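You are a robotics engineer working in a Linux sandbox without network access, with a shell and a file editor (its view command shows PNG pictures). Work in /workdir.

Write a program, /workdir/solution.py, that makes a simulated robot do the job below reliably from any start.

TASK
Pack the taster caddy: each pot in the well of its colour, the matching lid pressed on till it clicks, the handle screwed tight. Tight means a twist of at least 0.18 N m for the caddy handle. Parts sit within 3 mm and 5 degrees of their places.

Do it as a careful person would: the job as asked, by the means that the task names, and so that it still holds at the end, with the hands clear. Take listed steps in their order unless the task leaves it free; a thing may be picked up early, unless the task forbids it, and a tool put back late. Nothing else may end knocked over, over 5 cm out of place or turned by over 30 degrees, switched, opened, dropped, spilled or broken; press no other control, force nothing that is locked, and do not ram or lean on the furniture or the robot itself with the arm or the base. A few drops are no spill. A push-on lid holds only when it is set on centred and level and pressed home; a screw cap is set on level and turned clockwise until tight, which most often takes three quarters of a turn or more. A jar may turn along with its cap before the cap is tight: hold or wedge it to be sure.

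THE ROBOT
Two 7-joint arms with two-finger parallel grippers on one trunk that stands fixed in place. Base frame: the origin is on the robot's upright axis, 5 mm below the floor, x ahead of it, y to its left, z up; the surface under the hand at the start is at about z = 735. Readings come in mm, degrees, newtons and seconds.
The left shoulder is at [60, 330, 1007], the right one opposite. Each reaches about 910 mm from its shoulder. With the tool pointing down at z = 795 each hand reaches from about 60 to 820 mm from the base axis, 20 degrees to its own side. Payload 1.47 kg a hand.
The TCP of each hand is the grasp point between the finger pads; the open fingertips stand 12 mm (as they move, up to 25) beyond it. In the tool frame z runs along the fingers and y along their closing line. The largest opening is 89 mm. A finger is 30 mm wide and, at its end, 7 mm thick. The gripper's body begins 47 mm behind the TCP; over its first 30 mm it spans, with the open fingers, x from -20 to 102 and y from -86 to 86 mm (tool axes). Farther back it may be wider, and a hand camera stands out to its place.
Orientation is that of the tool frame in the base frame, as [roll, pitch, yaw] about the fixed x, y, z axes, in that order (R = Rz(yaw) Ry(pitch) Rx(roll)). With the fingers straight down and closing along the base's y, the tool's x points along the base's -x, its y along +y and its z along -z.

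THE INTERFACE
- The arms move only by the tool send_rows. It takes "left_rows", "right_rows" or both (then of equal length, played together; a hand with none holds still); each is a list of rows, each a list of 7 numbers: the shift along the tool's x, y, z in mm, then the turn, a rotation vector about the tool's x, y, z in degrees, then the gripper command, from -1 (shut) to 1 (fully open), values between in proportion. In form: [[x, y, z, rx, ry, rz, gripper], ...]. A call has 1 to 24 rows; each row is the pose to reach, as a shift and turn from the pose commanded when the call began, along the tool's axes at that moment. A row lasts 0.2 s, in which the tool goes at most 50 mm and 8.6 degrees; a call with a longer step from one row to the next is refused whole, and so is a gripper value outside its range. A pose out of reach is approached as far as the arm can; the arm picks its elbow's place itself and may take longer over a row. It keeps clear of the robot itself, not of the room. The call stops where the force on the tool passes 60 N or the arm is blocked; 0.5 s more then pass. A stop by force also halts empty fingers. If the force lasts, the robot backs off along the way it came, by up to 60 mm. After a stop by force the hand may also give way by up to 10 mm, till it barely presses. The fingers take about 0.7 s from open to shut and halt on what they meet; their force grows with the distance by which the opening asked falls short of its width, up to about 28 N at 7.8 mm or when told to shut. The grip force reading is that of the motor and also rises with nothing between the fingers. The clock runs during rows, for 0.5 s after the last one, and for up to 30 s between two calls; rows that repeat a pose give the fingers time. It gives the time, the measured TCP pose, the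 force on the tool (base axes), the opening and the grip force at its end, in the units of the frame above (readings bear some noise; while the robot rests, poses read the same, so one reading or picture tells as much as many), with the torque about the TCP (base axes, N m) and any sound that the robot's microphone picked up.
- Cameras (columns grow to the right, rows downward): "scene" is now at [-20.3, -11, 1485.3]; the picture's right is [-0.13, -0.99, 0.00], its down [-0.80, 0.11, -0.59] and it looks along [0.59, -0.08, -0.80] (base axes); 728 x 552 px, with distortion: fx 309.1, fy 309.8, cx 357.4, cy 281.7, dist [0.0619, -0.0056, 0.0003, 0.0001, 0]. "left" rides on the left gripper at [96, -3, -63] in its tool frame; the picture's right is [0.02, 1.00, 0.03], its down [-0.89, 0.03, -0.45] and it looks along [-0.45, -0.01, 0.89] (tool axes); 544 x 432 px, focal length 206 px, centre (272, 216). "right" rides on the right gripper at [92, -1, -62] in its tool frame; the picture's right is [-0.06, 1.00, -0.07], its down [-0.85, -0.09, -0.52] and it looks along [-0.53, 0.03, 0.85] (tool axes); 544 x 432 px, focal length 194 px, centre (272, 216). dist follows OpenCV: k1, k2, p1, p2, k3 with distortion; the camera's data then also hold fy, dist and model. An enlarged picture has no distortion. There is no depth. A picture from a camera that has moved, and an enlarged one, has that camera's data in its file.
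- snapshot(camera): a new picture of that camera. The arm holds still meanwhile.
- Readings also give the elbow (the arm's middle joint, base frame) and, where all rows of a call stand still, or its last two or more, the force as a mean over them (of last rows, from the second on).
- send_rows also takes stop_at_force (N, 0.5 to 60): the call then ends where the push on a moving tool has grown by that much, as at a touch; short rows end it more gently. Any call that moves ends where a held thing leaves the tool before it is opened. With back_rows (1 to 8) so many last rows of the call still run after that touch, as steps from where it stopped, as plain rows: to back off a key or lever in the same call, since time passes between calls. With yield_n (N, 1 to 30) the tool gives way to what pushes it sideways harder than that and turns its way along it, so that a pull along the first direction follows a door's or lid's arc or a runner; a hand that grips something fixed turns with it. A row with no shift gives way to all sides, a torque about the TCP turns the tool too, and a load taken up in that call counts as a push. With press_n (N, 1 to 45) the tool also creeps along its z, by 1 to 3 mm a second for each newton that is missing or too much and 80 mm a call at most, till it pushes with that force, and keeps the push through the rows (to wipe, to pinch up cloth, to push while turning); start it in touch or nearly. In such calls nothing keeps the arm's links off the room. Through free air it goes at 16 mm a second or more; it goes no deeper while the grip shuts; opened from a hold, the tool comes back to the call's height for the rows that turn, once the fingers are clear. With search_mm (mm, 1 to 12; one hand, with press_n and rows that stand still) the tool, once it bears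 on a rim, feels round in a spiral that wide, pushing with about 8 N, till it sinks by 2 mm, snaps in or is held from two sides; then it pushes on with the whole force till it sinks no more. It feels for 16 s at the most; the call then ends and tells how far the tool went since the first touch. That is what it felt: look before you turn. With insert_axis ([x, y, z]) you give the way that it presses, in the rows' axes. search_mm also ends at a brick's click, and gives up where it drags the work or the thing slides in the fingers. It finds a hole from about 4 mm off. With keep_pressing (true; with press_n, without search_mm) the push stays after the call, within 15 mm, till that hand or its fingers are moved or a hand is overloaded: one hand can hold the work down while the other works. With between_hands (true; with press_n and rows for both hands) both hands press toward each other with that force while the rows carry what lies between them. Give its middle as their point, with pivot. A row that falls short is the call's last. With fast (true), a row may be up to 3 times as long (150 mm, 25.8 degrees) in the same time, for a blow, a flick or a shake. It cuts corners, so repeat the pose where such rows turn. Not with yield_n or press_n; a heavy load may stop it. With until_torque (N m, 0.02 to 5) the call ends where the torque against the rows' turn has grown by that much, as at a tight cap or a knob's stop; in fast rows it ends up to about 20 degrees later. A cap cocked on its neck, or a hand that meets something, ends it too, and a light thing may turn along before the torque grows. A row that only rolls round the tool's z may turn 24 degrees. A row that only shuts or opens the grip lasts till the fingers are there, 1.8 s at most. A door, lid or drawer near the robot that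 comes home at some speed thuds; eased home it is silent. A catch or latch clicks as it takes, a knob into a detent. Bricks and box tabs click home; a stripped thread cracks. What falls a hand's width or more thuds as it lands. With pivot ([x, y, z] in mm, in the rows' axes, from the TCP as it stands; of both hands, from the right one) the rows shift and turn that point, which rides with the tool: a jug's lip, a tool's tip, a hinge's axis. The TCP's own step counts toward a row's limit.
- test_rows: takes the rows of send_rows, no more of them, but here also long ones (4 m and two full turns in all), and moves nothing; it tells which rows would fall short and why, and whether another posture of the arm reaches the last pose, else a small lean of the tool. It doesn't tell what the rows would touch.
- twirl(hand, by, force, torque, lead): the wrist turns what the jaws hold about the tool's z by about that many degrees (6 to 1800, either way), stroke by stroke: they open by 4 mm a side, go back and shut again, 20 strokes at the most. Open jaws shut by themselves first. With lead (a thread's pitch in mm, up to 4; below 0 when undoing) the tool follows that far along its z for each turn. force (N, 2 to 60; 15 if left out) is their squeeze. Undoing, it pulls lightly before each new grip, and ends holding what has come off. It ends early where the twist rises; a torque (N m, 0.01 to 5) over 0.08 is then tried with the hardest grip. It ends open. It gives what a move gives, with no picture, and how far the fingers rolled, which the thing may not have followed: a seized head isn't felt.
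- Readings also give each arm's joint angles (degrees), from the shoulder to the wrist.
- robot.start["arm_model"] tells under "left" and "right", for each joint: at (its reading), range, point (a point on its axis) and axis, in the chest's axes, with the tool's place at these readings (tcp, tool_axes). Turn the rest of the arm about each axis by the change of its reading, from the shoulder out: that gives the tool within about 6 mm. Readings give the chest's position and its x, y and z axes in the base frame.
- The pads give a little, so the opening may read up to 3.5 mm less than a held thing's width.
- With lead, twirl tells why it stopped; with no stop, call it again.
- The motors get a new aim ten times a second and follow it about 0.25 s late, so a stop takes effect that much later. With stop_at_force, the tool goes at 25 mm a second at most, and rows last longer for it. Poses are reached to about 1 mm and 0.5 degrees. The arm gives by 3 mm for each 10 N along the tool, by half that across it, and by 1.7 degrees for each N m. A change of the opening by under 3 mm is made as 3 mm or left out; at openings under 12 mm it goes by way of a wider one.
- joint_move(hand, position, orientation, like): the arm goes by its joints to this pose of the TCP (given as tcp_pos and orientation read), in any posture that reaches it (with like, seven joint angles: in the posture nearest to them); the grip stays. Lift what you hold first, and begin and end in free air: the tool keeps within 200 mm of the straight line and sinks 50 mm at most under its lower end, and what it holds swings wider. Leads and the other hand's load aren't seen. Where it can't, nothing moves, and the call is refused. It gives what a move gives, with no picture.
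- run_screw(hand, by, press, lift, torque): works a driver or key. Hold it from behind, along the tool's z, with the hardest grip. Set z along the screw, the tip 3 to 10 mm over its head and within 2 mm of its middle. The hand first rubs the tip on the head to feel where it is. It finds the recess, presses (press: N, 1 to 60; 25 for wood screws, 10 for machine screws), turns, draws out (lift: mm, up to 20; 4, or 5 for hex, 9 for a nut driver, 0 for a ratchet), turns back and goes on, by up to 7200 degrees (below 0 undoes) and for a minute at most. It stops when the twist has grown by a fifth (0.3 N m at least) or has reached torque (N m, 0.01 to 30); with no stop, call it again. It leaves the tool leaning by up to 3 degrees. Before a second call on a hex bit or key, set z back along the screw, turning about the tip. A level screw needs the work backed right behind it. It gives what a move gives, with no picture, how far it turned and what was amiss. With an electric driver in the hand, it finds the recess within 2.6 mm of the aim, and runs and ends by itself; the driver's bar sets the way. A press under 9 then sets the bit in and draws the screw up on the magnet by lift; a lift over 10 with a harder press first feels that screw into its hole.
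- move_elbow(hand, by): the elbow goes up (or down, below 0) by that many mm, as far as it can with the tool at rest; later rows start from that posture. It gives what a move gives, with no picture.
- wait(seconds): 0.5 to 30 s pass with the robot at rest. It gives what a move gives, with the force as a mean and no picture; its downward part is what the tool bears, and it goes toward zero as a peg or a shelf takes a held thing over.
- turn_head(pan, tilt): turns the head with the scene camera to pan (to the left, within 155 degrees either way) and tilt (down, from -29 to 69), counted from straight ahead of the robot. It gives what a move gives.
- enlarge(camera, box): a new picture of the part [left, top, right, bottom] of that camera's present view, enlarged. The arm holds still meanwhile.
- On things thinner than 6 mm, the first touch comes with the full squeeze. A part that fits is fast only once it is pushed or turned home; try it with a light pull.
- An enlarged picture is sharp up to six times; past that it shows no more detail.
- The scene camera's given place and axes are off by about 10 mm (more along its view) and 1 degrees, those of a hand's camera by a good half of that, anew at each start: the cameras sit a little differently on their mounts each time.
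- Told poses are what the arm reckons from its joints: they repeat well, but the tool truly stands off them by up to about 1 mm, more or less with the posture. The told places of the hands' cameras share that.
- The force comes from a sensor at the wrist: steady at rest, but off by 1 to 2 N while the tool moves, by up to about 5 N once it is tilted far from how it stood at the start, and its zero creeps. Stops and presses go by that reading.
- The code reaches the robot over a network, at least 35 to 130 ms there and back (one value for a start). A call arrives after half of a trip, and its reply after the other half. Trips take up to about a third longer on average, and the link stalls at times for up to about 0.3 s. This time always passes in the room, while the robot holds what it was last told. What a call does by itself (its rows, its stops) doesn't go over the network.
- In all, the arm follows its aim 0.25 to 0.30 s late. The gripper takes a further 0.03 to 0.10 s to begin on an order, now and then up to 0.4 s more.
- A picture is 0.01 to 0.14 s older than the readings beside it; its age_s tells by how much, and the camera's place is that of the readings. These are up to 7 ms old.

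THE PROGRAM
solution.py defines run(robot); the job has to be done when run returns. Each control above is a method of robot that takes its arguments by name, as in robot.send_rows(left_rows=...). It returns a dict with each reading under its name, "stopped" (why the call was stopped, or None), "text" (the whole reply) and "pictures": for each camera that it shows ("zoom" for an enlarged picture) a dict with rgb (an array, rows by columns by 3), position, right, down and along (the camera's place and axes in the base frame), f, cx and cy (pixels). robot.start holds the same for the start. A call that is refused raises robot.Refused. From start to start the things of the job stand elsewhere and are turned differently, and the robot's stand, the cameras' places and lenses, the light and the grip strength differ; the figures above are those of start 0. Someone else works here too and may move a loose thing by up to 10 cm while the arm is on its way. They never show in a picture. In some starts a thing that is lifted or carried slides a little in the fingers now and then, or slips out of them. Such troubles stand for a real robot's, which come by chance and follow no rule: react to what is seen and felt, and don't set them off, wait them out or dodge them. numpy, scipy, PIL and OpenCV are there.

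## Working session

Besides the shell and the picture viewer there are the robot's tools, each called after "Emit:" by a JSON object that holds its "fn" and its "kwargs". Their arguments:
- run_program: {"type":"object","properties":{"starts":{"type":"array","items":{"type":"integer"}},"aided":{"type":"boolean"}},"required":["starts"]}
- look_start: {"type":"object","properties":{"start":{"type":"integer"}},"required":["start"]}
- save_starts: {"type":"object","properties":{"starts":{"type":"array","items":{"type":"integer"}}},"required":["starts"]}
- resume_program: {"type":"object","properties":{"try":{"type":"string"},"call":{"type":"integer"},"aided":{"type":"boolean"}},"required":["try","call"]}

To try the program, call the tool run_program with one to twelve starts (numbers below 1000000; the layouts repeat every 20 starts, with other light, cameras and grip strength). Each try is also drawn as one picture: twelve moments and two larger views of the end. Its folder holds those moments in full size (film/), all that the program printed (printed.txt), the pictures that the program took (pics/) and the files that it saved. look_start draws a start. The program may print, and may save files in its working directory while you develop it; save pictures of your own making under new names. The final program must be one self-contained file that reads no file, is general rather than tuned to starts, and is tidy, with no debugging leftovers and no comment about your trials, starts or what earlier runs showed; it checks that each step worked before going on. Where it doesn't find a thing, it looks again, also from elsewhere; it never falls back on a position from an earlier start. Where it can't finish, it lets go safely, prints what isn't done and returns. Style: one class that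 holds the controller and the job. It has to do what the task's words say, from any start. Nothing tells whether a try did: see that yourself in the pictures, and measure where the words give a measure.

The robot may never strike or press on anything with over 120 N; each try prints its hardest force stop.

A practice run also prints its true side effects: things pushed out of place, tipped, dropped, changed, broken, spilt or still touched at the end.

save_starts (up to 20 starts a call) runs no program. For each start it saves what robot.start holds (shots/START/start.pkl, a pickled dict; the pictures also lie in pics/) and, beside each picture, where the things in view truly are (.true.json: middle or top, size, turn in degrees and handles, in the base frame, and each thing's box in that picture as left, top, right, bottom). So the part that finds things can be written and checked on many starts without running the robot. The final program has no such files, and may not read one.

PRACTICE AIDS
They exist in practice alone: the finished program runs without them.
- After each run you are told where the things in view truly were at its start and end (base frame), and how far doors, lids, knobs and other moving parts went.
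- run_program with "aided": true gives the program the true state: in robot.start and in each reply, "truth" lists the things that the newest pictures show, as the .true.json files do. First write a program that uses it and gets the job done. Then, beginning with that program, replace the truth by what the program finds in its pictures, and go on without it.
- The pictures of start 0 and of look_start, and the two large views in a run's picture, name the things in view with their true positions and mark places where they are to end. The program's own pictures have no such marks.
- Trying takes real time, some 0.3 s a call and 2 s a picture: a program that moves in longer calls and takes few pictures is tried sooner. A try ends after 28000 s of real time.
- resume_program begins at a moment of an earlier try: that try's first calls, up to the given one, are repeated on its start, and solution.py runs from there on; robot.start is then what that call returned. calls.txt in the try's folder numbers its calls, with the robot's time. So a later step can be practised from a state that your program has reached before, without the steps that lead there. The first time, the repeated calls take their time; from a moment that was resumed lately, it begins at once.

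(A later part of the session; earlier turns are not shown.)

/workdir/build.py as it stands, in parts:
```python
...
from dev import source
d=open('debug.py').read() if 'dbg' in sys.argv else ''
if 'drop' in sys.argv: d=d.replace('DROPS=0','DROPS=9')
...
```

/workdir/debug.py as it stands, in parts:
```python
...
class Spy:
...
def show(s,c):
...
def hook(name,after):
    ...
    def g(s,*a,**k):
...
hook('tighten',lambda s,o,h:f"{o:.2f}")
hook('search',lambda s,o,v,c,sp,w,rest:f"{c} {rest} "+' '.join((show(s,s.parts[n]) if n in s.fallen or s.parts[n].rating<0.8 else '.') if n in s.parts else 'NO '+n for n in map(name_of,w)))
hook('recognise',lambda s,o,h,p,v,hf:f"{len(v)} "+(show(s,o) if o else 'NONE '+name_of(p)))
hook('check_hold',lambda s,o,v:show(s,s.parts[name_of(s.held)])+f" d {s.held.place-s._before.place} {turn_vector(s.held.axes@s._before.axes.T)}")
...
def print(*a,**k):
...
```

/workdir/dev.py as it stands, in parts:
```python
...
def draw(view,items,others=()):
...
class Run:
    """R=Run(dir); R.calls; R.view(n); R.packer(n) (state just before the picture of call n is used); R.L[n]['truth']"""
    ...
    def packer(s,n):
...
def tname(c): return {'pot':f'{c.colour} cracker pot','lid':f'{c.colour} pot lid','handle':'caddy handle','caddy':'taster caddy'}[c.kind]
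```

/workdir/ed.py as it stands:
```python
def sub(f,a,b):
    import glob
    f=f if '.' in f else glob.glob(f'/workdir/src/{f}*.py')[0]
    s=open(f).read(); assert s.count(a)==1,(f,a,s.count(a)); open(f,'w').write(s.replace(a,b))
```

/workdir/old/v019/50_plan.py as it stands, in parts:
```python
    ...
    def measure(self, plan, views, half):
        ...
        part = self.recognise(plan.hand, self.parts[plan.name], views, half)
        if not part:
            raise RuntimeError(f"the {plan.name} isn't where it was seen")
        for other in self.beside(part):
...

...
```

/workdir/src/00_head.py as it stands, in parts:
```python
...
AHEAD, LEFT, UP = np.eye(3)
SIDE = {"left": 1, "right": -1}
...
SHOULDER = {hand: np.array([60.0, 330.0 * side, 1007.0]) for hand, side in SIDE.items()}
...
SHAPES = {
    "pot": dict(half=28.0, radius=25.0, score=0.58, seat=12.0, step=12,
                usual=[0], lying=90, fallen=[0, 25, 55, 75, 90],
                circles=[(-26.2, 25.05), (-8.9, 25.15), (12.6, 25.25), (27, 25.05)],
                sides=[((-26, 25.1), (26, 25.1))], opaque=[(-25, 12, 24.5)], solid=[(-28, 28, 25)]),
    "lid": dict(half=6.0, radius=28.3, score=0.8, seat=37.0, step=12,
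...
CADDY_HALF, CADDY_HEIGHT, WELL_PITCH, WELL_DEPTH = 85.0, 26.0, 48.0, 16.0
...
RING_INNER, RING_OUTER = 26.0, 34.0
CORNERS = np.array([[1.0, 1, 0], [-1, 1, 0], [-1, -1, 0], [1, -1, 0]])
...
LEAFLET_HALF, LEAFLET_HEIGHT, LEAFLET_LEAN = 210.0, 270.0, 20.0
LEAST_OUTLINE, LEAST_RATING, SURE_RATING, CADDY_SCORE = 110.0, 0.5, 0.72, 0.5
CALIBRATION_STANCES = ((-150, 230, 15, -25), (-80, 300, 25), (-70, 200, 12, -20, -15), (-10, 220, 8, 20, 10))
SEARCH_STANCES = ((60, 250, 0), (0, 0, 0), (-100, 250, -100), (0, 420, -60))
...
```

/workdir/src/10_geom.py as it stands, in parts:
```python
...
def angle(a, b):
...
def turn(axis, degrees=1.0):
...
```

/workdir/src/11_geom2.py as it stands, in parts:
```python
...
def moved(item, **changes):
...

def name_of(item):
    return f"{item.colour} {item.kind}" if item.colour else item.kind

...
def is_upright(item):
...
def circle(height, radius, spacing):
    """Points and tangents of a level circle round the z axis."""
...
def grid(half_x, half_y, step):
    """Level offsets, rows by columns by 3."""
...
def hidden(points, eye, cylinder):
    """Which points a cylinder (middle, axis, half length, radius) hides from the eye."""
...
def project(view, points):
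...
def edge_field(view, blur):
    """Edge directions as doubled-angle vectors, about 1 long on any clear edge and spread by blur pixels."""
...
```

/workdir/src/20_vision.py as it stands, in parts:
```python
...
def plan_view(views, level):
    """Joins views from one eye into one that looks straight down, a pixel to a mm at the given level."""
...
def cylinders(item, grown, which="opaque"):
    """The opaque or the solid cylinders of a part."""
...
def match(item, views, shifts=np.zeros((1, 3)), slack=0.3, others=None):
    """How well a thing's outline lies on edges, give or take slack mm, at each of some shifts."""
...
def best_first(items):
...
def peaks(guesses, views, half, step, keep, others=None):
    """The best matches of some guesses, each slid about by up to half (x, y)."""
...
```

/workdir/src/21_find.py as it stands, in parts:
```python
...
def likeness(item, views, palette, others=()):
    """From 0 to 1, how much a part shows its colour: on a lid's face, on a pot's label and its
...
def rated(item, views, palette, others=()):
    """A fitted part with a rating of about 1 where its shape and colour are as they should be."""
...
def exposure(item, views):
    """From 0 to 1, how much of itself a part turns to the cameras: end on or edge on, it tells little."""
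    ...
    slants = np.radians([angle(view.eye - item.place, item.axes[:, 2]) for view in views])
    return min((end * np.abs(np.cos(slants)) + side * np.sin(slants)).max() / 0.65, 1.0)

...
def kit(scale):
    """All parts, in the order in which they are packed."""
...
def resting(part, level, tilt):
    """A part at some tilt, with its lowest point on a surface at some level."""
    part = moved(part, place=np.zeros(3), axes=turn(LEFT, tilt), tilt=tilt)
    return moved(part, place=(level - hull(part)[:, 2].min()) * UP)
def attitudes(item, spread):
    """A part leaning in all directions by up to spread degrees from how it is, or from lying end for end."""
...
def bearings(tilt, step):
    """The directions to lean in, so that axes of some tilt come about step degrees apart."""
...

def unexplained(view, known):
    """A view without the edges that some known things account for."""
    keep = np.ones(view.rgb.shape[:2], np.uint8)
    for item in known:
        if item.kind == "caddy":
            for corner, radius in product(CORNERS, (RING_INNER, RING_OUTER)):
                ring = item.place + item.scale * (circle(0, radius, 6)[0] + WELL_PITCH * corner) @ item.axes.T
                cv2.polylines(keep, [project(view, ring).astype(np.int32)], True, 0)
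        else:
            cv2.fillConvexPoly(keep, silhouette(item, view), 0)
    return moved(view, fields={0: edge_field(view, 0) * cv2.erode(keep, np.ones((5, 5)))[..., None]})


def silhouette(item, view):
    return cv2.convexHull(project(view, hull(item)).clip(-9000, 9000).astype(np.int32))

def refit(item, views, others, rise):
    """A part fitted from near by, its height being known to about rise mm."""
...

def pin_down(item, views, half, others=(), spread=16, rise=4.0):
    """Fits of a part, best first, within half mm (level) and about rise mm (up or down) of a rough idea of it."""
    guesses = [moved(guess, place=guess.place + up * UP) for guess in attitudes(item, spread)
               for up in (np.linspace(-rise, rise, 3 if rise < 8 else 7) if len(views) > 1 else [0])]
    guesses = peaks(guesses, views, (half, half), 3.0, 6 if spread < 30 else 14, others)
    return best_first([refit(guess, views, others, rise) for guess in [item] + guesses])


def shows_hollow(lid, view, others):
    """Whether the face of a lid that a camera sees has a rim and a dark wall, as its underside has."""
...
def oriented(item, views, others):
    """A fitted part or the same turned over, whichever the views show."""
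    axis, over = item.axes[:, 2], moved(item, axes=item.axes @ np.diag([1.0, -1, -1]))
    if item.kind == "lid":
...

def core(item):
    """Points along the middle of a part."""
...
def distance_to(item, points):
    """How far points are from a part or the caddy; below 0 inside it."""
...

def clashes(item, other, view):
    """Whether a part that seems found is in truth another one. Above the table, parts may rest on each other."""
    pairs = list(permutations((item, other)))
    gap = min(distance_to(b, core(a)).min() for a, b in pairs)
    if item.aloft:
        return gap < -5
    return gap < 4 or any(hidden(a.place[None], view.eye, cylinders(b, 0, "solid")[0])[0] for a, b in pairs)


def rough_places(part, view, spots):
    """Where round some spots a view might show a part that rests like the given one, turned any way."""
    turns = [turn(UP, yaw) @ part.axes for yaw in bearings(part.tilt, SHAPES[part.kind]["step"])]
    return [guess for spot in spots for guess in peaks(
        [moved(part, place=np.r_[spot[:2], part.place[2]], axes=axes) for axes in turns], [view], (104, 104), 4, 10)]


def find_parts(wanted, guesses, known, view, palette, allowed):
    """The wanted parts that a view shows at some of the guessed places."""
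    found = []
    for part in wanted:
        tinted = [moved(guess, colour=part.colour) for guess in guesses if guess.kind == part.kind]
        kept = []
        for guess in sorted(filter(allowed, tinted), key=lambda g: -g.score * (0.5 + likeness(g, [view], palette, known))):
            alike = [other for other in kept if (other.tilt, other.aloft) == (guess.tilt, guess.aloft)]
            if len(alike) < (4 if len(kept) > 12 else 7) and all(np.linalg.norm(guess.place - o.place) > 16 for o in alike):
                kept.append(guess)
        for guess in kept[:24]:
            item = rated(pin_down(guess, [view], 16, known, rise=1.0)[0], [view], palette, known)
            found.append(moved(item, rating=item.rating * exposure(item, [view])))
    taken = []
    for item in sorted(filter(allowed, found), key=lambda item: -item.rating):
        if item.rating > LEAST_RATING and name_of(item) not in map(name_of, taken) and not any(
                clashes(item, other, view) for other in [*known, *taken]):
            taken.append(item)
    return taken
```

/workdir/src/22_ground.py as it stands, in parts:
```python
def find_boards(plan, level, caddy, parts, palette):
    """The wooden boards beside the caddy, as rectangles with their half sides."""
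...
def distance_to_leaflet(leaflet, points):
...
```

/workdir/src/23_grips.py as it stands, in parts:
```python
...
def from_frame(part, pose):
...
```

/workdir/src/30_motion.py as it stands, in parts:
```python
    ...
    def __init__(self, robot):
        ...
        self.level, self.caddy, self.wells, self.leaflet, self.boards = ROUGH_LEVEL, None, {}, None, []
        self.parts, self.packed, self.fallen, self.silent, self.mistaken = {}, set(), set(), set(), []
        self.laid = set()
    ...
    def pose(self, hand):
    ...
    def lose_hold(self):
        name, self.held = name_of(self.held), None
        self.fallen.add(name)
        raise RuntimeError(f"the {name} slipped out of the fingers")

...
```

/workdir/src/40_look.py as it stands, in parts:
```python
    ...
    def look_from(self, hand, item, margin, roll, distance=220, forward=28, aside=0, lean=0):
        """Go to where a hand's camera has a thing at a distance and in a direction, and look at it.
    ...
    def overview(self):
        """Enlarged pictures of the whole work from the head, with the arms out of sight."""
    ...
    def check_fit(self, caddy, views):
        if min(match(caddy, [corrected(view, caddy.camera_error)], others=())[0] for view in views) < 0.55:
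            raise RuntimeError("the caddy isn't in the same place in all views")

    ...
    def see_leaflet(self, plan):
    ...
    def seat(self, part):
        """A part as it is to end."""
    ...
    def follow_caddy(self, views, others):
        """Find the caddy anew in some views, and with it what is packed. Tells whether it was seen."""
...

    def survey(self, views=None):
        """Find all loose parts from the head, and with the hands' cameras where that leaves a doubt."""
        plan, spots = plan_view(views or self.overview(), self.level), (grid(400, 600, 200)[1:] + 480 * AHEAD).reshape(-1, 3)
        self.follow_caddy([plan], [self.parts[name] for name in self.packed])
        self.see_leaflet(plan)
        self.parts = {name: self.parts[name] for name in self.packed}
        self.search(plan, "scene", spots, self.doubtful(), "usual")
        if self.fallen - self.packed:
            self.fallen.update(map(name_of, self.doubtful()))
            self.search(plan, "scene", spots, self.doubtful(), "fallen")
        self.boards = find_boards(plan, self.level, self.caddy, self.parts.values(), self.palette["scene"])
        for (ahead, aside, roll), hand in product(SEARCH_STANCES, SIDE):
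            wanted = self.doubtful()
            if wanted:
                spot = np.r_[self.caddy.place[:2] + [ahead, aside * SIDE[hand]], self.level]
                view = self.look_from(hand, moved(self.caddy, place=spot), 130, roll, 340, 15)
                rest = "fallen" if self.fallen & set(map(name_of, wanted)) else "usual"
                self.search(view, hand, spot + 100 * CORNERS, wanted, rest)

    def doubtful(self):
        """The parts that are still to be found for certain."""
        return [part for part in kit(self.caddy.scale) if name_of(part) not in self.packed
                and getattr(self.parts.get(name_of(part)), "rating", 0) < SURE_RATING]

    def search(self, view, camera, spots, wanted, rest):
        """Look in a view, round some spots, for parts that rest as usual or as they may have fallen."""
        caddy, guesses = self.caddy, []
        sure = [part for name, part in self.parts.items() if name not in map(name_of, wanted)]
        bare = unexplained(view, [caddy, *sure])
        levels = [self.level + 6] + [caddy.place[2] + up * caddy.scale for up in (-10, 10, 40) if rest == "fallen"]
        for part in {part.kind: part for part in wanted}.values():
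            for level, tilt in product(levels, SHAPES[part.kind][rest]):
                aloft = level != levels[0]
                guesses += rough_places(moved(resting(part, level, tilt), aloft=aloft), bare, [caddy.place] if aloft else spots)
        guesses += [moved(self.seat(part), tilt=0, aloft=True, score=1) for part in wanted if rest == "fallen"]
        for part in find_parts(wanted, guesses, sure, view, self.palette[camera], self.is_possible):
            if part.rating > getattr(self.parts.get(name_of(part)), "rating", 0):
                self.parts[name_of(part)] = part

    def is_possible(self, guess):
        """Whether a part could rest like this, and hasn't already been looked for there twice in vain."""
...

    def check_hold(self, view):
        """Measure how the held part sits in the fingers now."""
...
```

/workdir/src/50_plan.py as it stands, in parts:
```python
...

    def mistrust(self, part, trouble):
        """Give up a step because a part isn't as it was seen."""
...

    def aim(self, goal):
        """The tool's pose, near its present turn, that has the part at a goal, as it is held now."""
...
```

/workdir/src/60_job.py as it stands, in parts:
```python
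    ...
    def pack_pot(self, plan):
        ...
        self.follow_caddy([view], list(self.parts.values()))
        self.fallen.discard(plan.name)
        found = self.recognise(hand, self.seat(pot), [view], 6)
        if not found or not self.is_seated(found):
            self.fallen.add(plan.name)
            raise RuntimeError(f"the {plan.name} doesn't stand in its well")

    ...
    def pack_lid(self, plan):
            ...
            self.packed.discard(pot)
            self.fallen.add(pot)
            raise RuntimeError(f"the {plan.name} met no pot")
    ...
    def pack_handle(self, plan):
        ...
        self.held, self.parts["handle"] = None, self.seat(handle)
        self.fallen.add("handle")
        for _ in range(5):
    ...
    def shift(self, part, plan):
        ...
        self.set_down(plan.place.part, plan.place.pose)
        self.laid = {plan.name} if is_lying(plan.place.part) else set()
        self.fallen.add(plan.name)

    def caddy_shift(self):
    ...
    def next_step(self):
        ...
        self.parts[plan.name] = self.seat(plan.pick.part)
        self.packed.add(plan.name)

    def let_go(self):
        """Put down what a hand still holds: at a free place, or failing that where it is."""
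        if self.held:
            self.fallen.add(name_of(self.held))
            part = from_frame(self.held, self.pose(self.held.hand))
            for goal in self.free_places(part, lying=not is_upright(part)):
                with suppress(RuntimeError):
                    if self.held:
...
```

View /workdir/tmp/m.png

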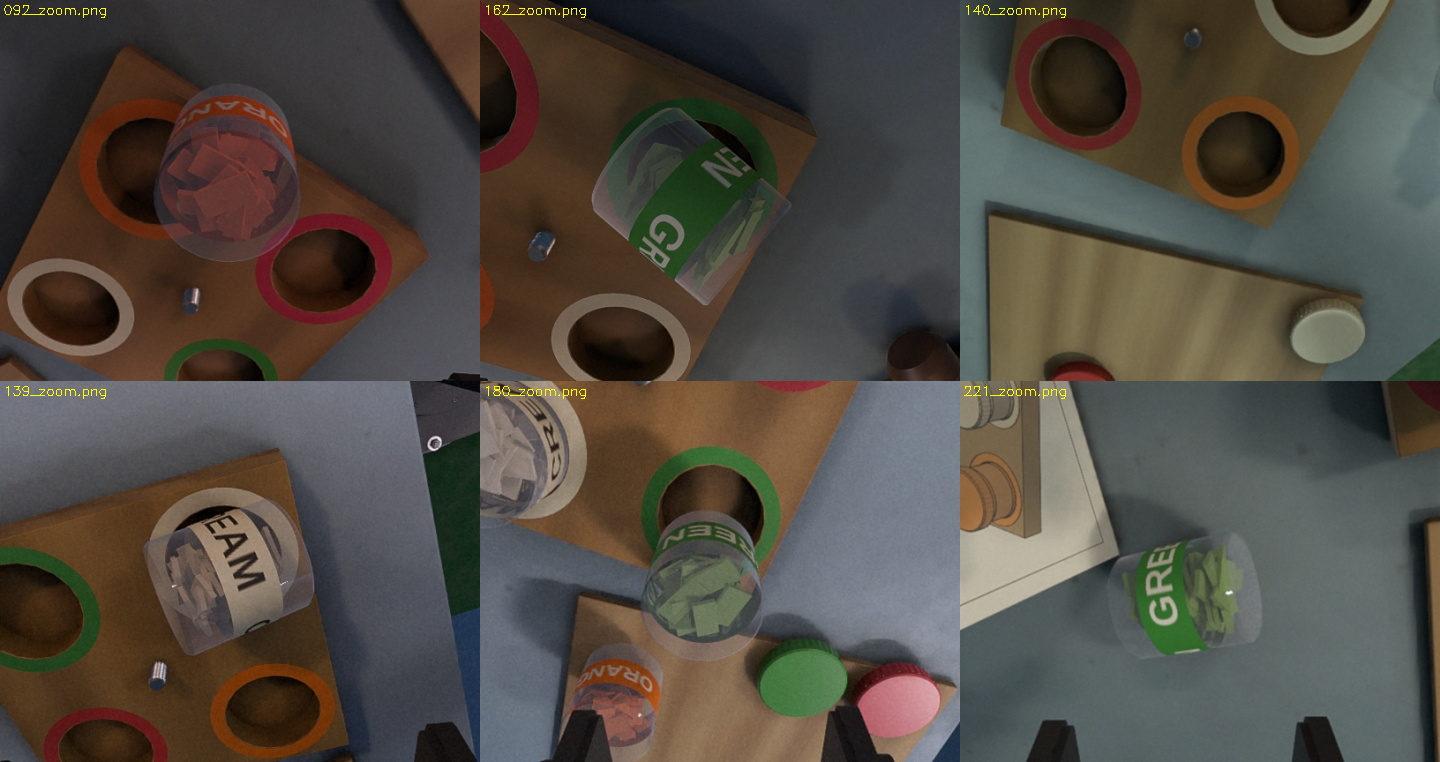

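```bash
cd /workdir && python3 - <<'E'
from ed import sub
s=open('src/21_find.py').read()
a=s.index('def unexplained('); b=s.index('def silhouette(')
s=s[:a]+'''def unexplained(view, known):
    """A view without the edges and colours that some parts, or the caddy's rings, account for."""
    covered = np.zeros(view.rgb.shape[:2], np.uint8)
    for item in known:
        if item.kind == "caddy":
            rings = [circle(0, radius, 6)[0] + WELL_PITCH * corner for corner in CORNERS for radius in (RING_INNER, RING_OUTER)]
            cv2.fillPoly(covered, [project(view, item.place + item.scale * ring @ item.axes.T).round().astype(np.int32)
                                   for ring in rings], 1)
        else:
            cv2.fillConvexPoly(covered, silhouette(item, view), 1)
    covered = cv2.dilate(covered, np.ones((5, 5)))[..., None]
    return moved(view, rgb=np.where(covered, np.float32([0, 0, 255]), view.rgb), fields={0: edge_field(view, 0) * (1 - covered)})


'''+s[b:]
s=s.replace("/ 0.65, 1.0)","/ 0.85, 1.0)")
a=s.index('def clashes(')
s=s[:a]+'''def clashes(item, other, view):
    """Whether two parts that seem found are in truth one and the same."""
    return any(distance_to(b, core(a)).min() < 4 or hidden(a.place[None], view.eye, cylinders(b, 0, "solid")[0])[0]
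               for a, b in permutations((item, other)))


def rough_places(part, level, tilt, view, spots):
    """Where round some spots a view might show a part that rests at a level and tilt, turned any way."""
    part = resting(part, level, tilt)
    turns = [turn(UP, yaw) @ part.axes for yaw in bearings(tilt, SHAPES[part.kind]["step"])]
    return [guess for spot in spots for guess in peaks(
        [moved(part, place=np.r_[spot[:2], part.place[2]], axes=axes) for axes in turns], [view], (104, 104), 4, 10)]


def spread_out(items, apart, count):
    """The first few of some things that aren't close to an earlier one."""
    kept = []
    for item in items:
        if len(kept) < count and all(np.linalg.norm(item.place - other.place) > apart for other in kept):
            kept.append(item)
    return kept


def sightings(part, guesses, count, view, palette, known):
    """A part fitted and rated at the likeliest few of some rough places."""
    tinted = [moved(guess, colour=part.colour) for guess in guesses]
    tinted.sort(key=lambda guess: -guess.score * (0.5 + likeness(guess, [view], palette)) * exposure(guess, [view]))
    found = [rated(pin_down(guess, [view], 16, known, rise=1.0)[0], [view], palette, known)
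             for guess in spread_out(tinted, 16, count)]
    return [moved(item, rating=item.rating * exposure(item, [view])) for item in found]


def surest_first(items):
    return sorted(items, key=lambda item: -item.rating)
'''
s=s.replace("axes=turn(LEFT, tilt), tilt=tilt)","axes=turn(LEFT, tilt))")
a=s.index('def pin_down('); b=s.index('def shows_hollow(')
s=s[:a]+'''def pin_down(item, views, half, others=(), spread=16, rise=4.0):
    """Fits of a part, best first, within half mm (level) and about rise mm (up or down) of a rough idea of it."""
    guesses = [moved(guess, place=guess.place + up * UP) for guess in attitudes(item, spread)
               for up in (np.arange(-rise, rise + 1, 4) if views[1:] else [0])]
    guesses = peaks(guesses, views, (half, half), *((3.0, 6) if spread < 30 else (4.0, 16)), others)
    return best_first([refit(guess, views, others, rise) for guess in [item] + guesses])


'''+s[b:]
open('src/21_find.py','w').write(s)

s=open('src/40_look.py').read()
a=s.index('    def survey('); b=s.index('    def check_hold(')
s=s[:a]+'''    def survey(self, views=None):
        """Find all loose parts from the head, and with the hands' cameras where that leaves a doubt."""
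        plan = plan_view(views or self.overview(), self.level)
        self.follow_caddy([plan], [self.parts[name] for name in self.packed])
        self.see_leaflet(plan)
        self.parts, self.inspected = {name: self.parts[name] for name in self.packed}, []
        self.search(plan, "scene", (grid(400, 600, 200)[1:] + 480 * AHEAD).reshape(-1, 3))
        self.boards = find_boards(plan, self.level, self.caddy, self.parts.values(), self.palette["scene"])
        for (ahead, aside, roll), hand in product(SEARCH_STANCES, SIDE):
            if self.doubtful():
                spot = np.r_[self.caddy.place[:2] + [ahead, aside * SIDE[hand]], self.level]
                view = self.look_from(hand, moved(self.caddy, place=spot), 130, roll, 340, 15)
                self.search(view, hand, spot + 100 * CORNERS)

    def doubtful(self):
        """The parts that are still to be found for certain."""
        return [part for part in kit(self.caddy.scale) if name_of(part) not in self.packed and (
            name_of(part) in self.fallen or getattr(self.parts.get(name_of(part)), "rating", 0) < SURE_RATING)]

    def certain(self):
        return [part for name, part in self.parts.items() if name not in map(name_of, self.doubtful())]

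    def could_rest(self, guess, aloft=False):
        """Whether a part could rest like this: before the leaflet, and over the caddy or else beside it."""
        foot = np.r_[guess.place[:2], self.level]
        before = not self.leaflet or distance_to_leaflet(self.leaflet, foot) > 0
        return before and (distance_to(self.caddy, foot) < 15 if aloft else distance_to(self.caddy, foot) > 3)

    def search(self, view, camera, spots):
        """Look for the doubtful parts in a view, round some spots."""
        wanted, known, found = self.doubtful(), self.certain(), []
        for kind in sorted({part.kind for part in wanted}):
            alike = [part for part in wanted if part.kind == kind]
            for tilt in SHAPES[kind]["usual"]:
                guesses = list(filter(self.could_rest, rough_places(alike[0], self.level + 6, tilt, view, spots)))
                found += [item for part in alike for item in sightings(part, guesses, 7, view, self.palette[camera], known)]
        for item in surest_first(found):
            name = name_of(item)
            if item.rating > LEAST_RATING and not any(name == name_of(other) or clashes(item, other, view) for other in known):
                known.append(item)
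                self.parts[name] = surest_first([item, self.parts.get(name, item)])[0]
        for part in wanted:
            if name_of(part) in self.fallen:
                any(map(self.inspect, self.traces(part, view, camera, spots, found)))

    def traces(self, part, view, camera, spots, found):
        """Yields the likeliest few places of a fallen part in a view, however it may have come to rest."""
        yield from [item for item in surest_first(found) if name_of(item) == name_of(part) and item.rating > SURE_RATING][:1]
        caddy, known, found = self.caddy, self.certain(), []
        bare = unexplained(view, [caddy, *known])
        for tilt in SHAPES[part.kind]["fallen"]:
            low = rough_places(part, self.level + 5, tilt, bare, spots)
            high = [guess for up in (-8, 10, 40)
                    for guess in rough_places(part, caddy.place[2] + up * caddy.scale, tilt, bare, [caddy.place])]
            for guesses in (filter(self.could_rest, low), [guess for guess in high if self.could_rest(guess, True)]):
                found += sightings(part, guesses, 3, bare, self.palette[camera], known)
        found.append(rated(refit(self.seat(part), [view], known, 1), [view], self.palette[camera], known))
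        yield from spread_out([item for item in surest_first(found) if item.rating > TRACE_RATING], 40, 3)

    def inspect(self, guess):
        """Look from three sides at a place where a fallen part may be. Tells whether it is there."""
        name, others = name_of(guess), self.certain()
        if any(name_of(other) == name and np.linalg.norm(other.place - guess.place) < 20 for other in self.inspected):
            return False
        self.inspected.append(guess)
        self.parts[name] = guess
        hand = min(SIDE, key=lambda hand: np.linalg.norm(guess.place - SHOULDER[hand]))
        views = [self.look_from(hand, guess, 45, *stance) for stance in INSPECTION_STANCES]
        del self.parts[name]
        found = fallen_part(guess, views, self.palette[hand], others, self.caddy)
        if found.rating > LEAST_RATING:
            self.parts[name] = moved(found, rating=SURE_RATING)
            self.fallen.remove(name)
        return name in self.parts

    def beside(self, part):
        return [other for name, other in self.parts.items() if name != name_of(part)]

    def recognise(self, hand, part, views, half):
        """Measure a part in close views. Gives None unless the latest view shows it."""
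        others = self.beside(part)
        found = pin_down(part, views, half, others)[0]
        if views[1:]:
            found = oriented(found, views, others)
        elif found.kind != "handle" and found.axes[:, 2] @ part.axes[:, 2] < 0:
            found = turned_over(found)
        latest = moved(found, score=match(found, views[-1:], others=others)[0])
        found = moved(found, rating=rated(latest, views, self.palette[hand], others).rating)
        if found.rating < LEAST_RATING - 0.1 * (not is_upright(found)):
            return None
        if angle(found.axes[:, 2], UP) < 3.5:
            found.axes = np.eye(3)
        self.parts[name_of(part)] = found
        return found

'''+s[b:]
open('src/40_look.py','w').write(s)
sub('21','''def core(item):''','''def fallen_part(guess, views, palette, others, caddy):
    """The best fit of a part that rests in any attitude near a guessed place."""
    bare = [unexplained(view, [caddy, *others]) for view in views]
    fits = pin_down(guess, bare, 32, others, 180 if guess.kind == "handle" else 96, 24.0) + [guess]
    found = surest_first([rated(refit(fitted, views, others, 24), views, palette, others) for fitted in fits])[0]
    return rated(oriented(found, views, others), views, palette, others)


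def core(item):''')
sub('21','''    axis, over = item.axes[:, 2], moved(item, axes=item.axes @ np.diag([1.0, -1, -1]))''','''    axis, over = item.axes[:, 2], turned_over(item)''')
sub('11','''def name_of(''','''def turned_over(item):
    return moved(item, axes=item.axes * [1, -1, -1])


def name_of(''')
sub('00','''LEAST_OUTLINE, LEAST_RATING, SURE_RATING, CADDY_SCORE = 110.0, 0.5, 0.72, 0.5''','''LEAST_OUTLINE, CADDY_SCORE = 110.0, 0.5
TRACE_RATING, LEAST_RATING, SURE_RATING = 0.3, 0.5, 0.72
INSPECTION_STANCES = ((-130, 220, 30), (-10, 220, 30), (110, 220, 30))''')
sub('30',''', self.silent, self.mistaken =''',''', self.silent, self.inspected =''')
s=open('src/50_plan.py').read()
a=s.index('    def mistrust('); b=s.index('    def aim(')
s=s[:a]+s[b:]
import re
s=re.sub(r'self\.mistrust\([\w.]+, ','raise RuntimeError(',s); open('src/50_plan.py','w').write(s)
s=open('src/60_job.py').read()
s=re.sub(r'self\.mistrust\([\w.]+, ','raise RuntimeError(',s); open('src/60_job.py','w').write(s)
E
cat > t_trace.py <<'E'
from dev import *
def case(d,n,name,hv=()):
    R=Run(d); k=[c for c in R.calls if c>n][2]; p=R.packer(k); p.inspected=[]
    plan=plan_view([R.view(c) for c in (k-2,k-1,k)],p.level); spots=(grid(400,600,200)[1:]+480*AHEAD).reshape(-1,3)
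    p.follow_caddy([plan],[p.parts[n] for n in p.packed]); p.parts={k:p.parts[k] for k in p.packed}; p.fallen={name}; G=[]
    p.inspect=lambda g:G.append(g); t0=time.time(); p.search(plan,'scene',spots)
    t=R.L[k]['truth'][tname(G[0])] if G else None
    f=lambda g:f"r{g.rating:.2f} e{np.linalg.norm(g.place-t['centre']):.0f} t{angle(g.axes[:,2],UP):.0f}"
    print(d,name,'T',t and t['tilt'],[f(g) for g in G],round(time.time()-t0))
    if hv:
        t0=time.time(); g=min(G,key=lambda g:np.linalg.norm(g.place-t['centre']))
        print('    joint',f(fallen_part(g,[R.view(c) for c in hv],p.palette['left'],p.certain(),p.caddy)),round(time.time()-t0))
if __name__=='__main__':
    case('025_start8',60,'orange pot',(74,88,95)); case('025_start9',113,'green pot',(129,133,151)); case('025_start12',109,'red pot',(124,145,149))
    case('025_start13',91,'cream pot',(99,114,139)); case('025_start14',146,'green pot'); case('025_start19',158,'green pot',(191,211,239)); case('019_start1',154,'green pot',(202,205,161))
E
python3 t_trace.py
```

```text
025_start8 orange pot T 0 ['r0.79 e238 t18', 'r0.97 e13 t0', 'r0.77 e29 t3', 'r0.68 e66 t41'] 18
    joint r1.02 e1 t0 11
025_start9 green pot T 68 ['r0.81 e244 t19', 'r0.62 e403 t90', 'r0.60 e399 t104', 'r0.46 e644 t117'] 16
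    joint r0.40 e206 t40 7
025_start12 red pot T 69 ['r0.47 e17 t47', 'r0.46 e82 t46', 'r0.41 e439 t29'] 17
    joint r0.84 e1 t68 9
025_start13 cream pot T 110 ['r0.78 e312 t15', 'r0.70 e724 t39', 'r0.55 e363 t52', 'r0.54 e691 t38'] 19
    joint r0.00 e312 t15 7
025_start14 green pot T 0 ['r0.87 e14 t1', 'r0.45 e386 t10', 'r0.38 e344 t90'] 19
025_start19 green pot T 90 ['r0.75 e433 t19', 'r0.84 e7 t90', 'r0.71 e504 t107', 'r0.48 e870 t134'] 20
    joint r0.72 e1 t92 11
019_start1 green pot T 165 ['r0.70 e456 t106', 'r0.67 e5 t16', 'r0.61 e747 t67'] 23
    joint r0.89 e1 t165 10
```

```bash
cd /workdir && python3 - <<'E'
from ed import sub
sub('40','''any(map(self.inspect, self.traces(part, view, camera, spots, found)))''','''any(map(self.inspect, self.traces(part, view, camera, spots)))''')
sub('40','''    def traces(self, part, view, camera, spots, found):''','''    def traces(self, part, view, camera, spots):''')
sub('40','''        yield from [item for item in surest_first(found) if name_of(item) == name_of(part) and item.rating > SURE_RATING][:1]
        caddy, known, found = self.caddy, self.certain(), []
''','''        caddy, known, name = self.caddy, self.certain(), name_of(part)
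        found = [self.parts.pop(name)] if name in self.parts else []
        yield from [item for item in found if item.rating > SURE_RATING]
''')
sub('40','''        yield from spread_out([item for item in surest_first(found) if item.rating > TRACE_RATING], 40, 3)''',
'''        found = [moved(item, rating=item.rating - np.linalg.norm(item.place - self.fallen[name]) / 1000) for item in found]
        yield from spread_out([item for item in surest_first(found) if item.rating > TRACE_RATING], 40, 2)''')
sub('40','''            self.fallen.remove(name)''','''            del self.fallen[name]''')
sub('00','''SURE_RATING = 0.3,''','''SURE_RATING = 0.22,''')
sub('30','''self.inspected = {}, set(), set(), set(), []''','''self.inspected = {}, set(), {}, set(), []''')
sub('30','''        name, self.held = name_of(self.held), None
        self.fallen.add(name)
''','''        name = name_of(self.held)
        self.fallen[name], self.held = self.pose(self.held.hand)[0], None
''')
s=open('src/60_job.py').read()
s=s.replace('''        self.fallen.discard(plan.name)
''','').replace('''            self.fallen.add(plan.name)
            raise RuntimeError(f"the {plan.name} doesn't stand''','''            self.fallen[plan.name] = self.seat(pot).place
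            raise RuntimeError(f"the {plan.name} doesn't stand''')
s=s.replace('self.fallen.add(pot)','self.fallen[pot] = pose[0]').replace('''        self.fallen.add(plan.name)
        if self.touch_top''','''        self.fallen[plan.name] = pose[0]
        if self.touch_top''').replace('self.fallen.add("handle")','self.fallen["handle"] = self.caddy.place')
s=s.replace('''else set()
        self.fallen.add(plan.name)
''','''else set()
''').replace('''            self.fallen.add(name_of(self.held))
            part = from_frame(self.held, self.pose(self.held.hand))
''','''            part = from_frame(self.held, self.pose(self.held.hand))
            self.fallen[name_of(part)] = part.place
''').replace('''        self.packed.add(plan.name)
''','''        self.packed.add(plan.name)
        self.fallen.pop(plan.name, None)
''')
open('src/60_job.py','w').write(s)
# a part that was known before and isn't found as usual counts as fallen
sub('40','''        self.parts, self.inspected = {name: self.parts[name] for name in self.packed}, []
''','''        before = self.parts
        self.parts, self.inspected = {name: before[name] for name in self.packed}, []
''')
sub('40','''                self.search(view, hand, spot + 100 * CORNERS)

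''','''                self.search(view, hand, spot + 100 * CORNERS)
        for name in set(map(name_of, self.doubtful())) - set(self.parts):
            self.fallen.setdefault(name, before.get(name, self.caddy).place)

''')
sub('50','''            raise RuntimeError(f"the {plan.name} isn't where it was seen")''','''            self.fallen[plan.name] = plan.pick.part.place
            raise RuntimeError(f"the {plan.name} isn't where it was seen")''')
s=open('debug.py').read()
a=s.index("hook('search'"); b=s.index("hook('recognise'")
s=s[:a]+'''hook('search',lambda s,o,v,c,sp:f"{c} "+' '.join((show(s,s.parts[n]) if s.parts[n].rating<0.8 and s.parts[n].rating!=SURE_RATING else '.') if n in s.parts else 'NO '+n for n in map(name_of,kit(1)) if n not in s.packed))
hook('inspect',lambda s,o,g:f"{o} guess {g.place} r {g.rating:.2f} -> "+(show(s,s.parts[name_of(g)]) if o else show(s,g)))
'''+s[b:]
open('debug.py','w').write(s)
E
grep -n "fallen" src/[0-9]*.py | grep -E "add|discard|remove|update|- self"; sed -i "s/p.fallen={name}/p.fallen={name:np.array([float(x) for x in re.search(rf'\\\\[{n}\\\\] DROP.* at \\\\[(.*?)\\\\]',open(R.d+'\/log.txt').read())[1].split()]) if n!=154 else np.array([675,141,874.])}/" t_trace.py && python3 t_trace.py
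```

```text
src/21_find.py:176:def fallen_part(guess, views, palette, others, caddy):
src/40_look.py:172:            self.fallen.setdefault(name, before.get(name, self.caddy).place)
src/40_look.py:218:        found = [moved(item, rating=item.rating - np.linalg.norm(item.place - self.fallen[name]) / 1000) for item in found]
src/40_look.py:231:        found = fallen_part(guess, views, self.palette[hand], others, self.caddy)
src/60_job.py:85:        self.fallen["handle"] = self.caddy.place
025_start8 orange pot T 0 ['r0.95 e13 t0', 'r0.72 e29 t3'] 17
    joint r1.02 e1 t0 10
025_start9 green pot T 68 ['r0.32 e5 t6'] 17
    joint r0.83 e1 t68 10
025_start12 red pot T 69 ['r0.44 e17 t47', 'r0.41 e82 t46'] 17
    joint r0.84 e1 t68 9
025_start13 cream pot T 110 ['r0.46 e5 t6', 'r0.40 e79 t90'] 17
    joint r0.40 e26 t11 9
025_start14 green pot T 0 ['r0.86 e14 t1', 'r0.29 e71 t41'] 16
025_start19 green pot T 90 ['r0.70 e7 t90', 'r0.27 e504 t107'] 17
    joint r0.72 e1 t92 9
019_start1 green pot T 165 ['r0.50 e2 t9', 'r0.29 e456 t106'] 15
    joint r0.89 e1 t165 10
```

```bash
cd /workdir; python3 - <<'E'
from dev import *
R=Run('025_start13'); p=R.packer(114); t=R.L[114]['truth']['cream cracker pot']; print(t['centre'],R.L[99]['truth']['cream cracker pot']['centre'])
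g=moved(kit(p.caddy.scale)[3],place=np.array(t['centre'])+[3,3,0]); p.parts.pop('cream pot',None); others=list(p.parts.values())
ims=[]
for hv in ((99,114,139),(111,114,139),(102,124,135)):
    vs=[R.view(c) for c in hv]; f=fallen_part(g,vs,p.palette['right'],others,p.caddy)
    print(hv,f.place-t['centre'],angle(f.axes[:,2],UP),f.score,f.rating,[round(float(match(f,[v],others=others)[0]),2) for v in vs])
    if len(ims)<6: ims+=[cv2.resize(draw(v,[f]),(500,400)) for v in vs]
cv2.imwrite('tmp/m.png',np.vstack([np.hstack(ims[:3]),np.hstack(ims[3:])]))
E
```

```text
[347.0, -28.0, 762.0] [354.0, -15.0, 762.0]
(99, 114, 139) [ 0.52 -1.94  2.97] 111.74386984260734 0.396254257067738 0.6831969949443759 [-0.05, 0.4, 0.47]
(111, 114, 139) [ 0.87 -0.98  1.34] 111.92951512714775 0.38480648956701435 0.6634594647707145 [0.35, 0.38, 0.42]
(102, 124, 135) [ -8.38  19.29 -24.02] 48.755024930941985 0.25115267815055026 0.43302185888025907 [0.2, 0.09, 0.47]
```

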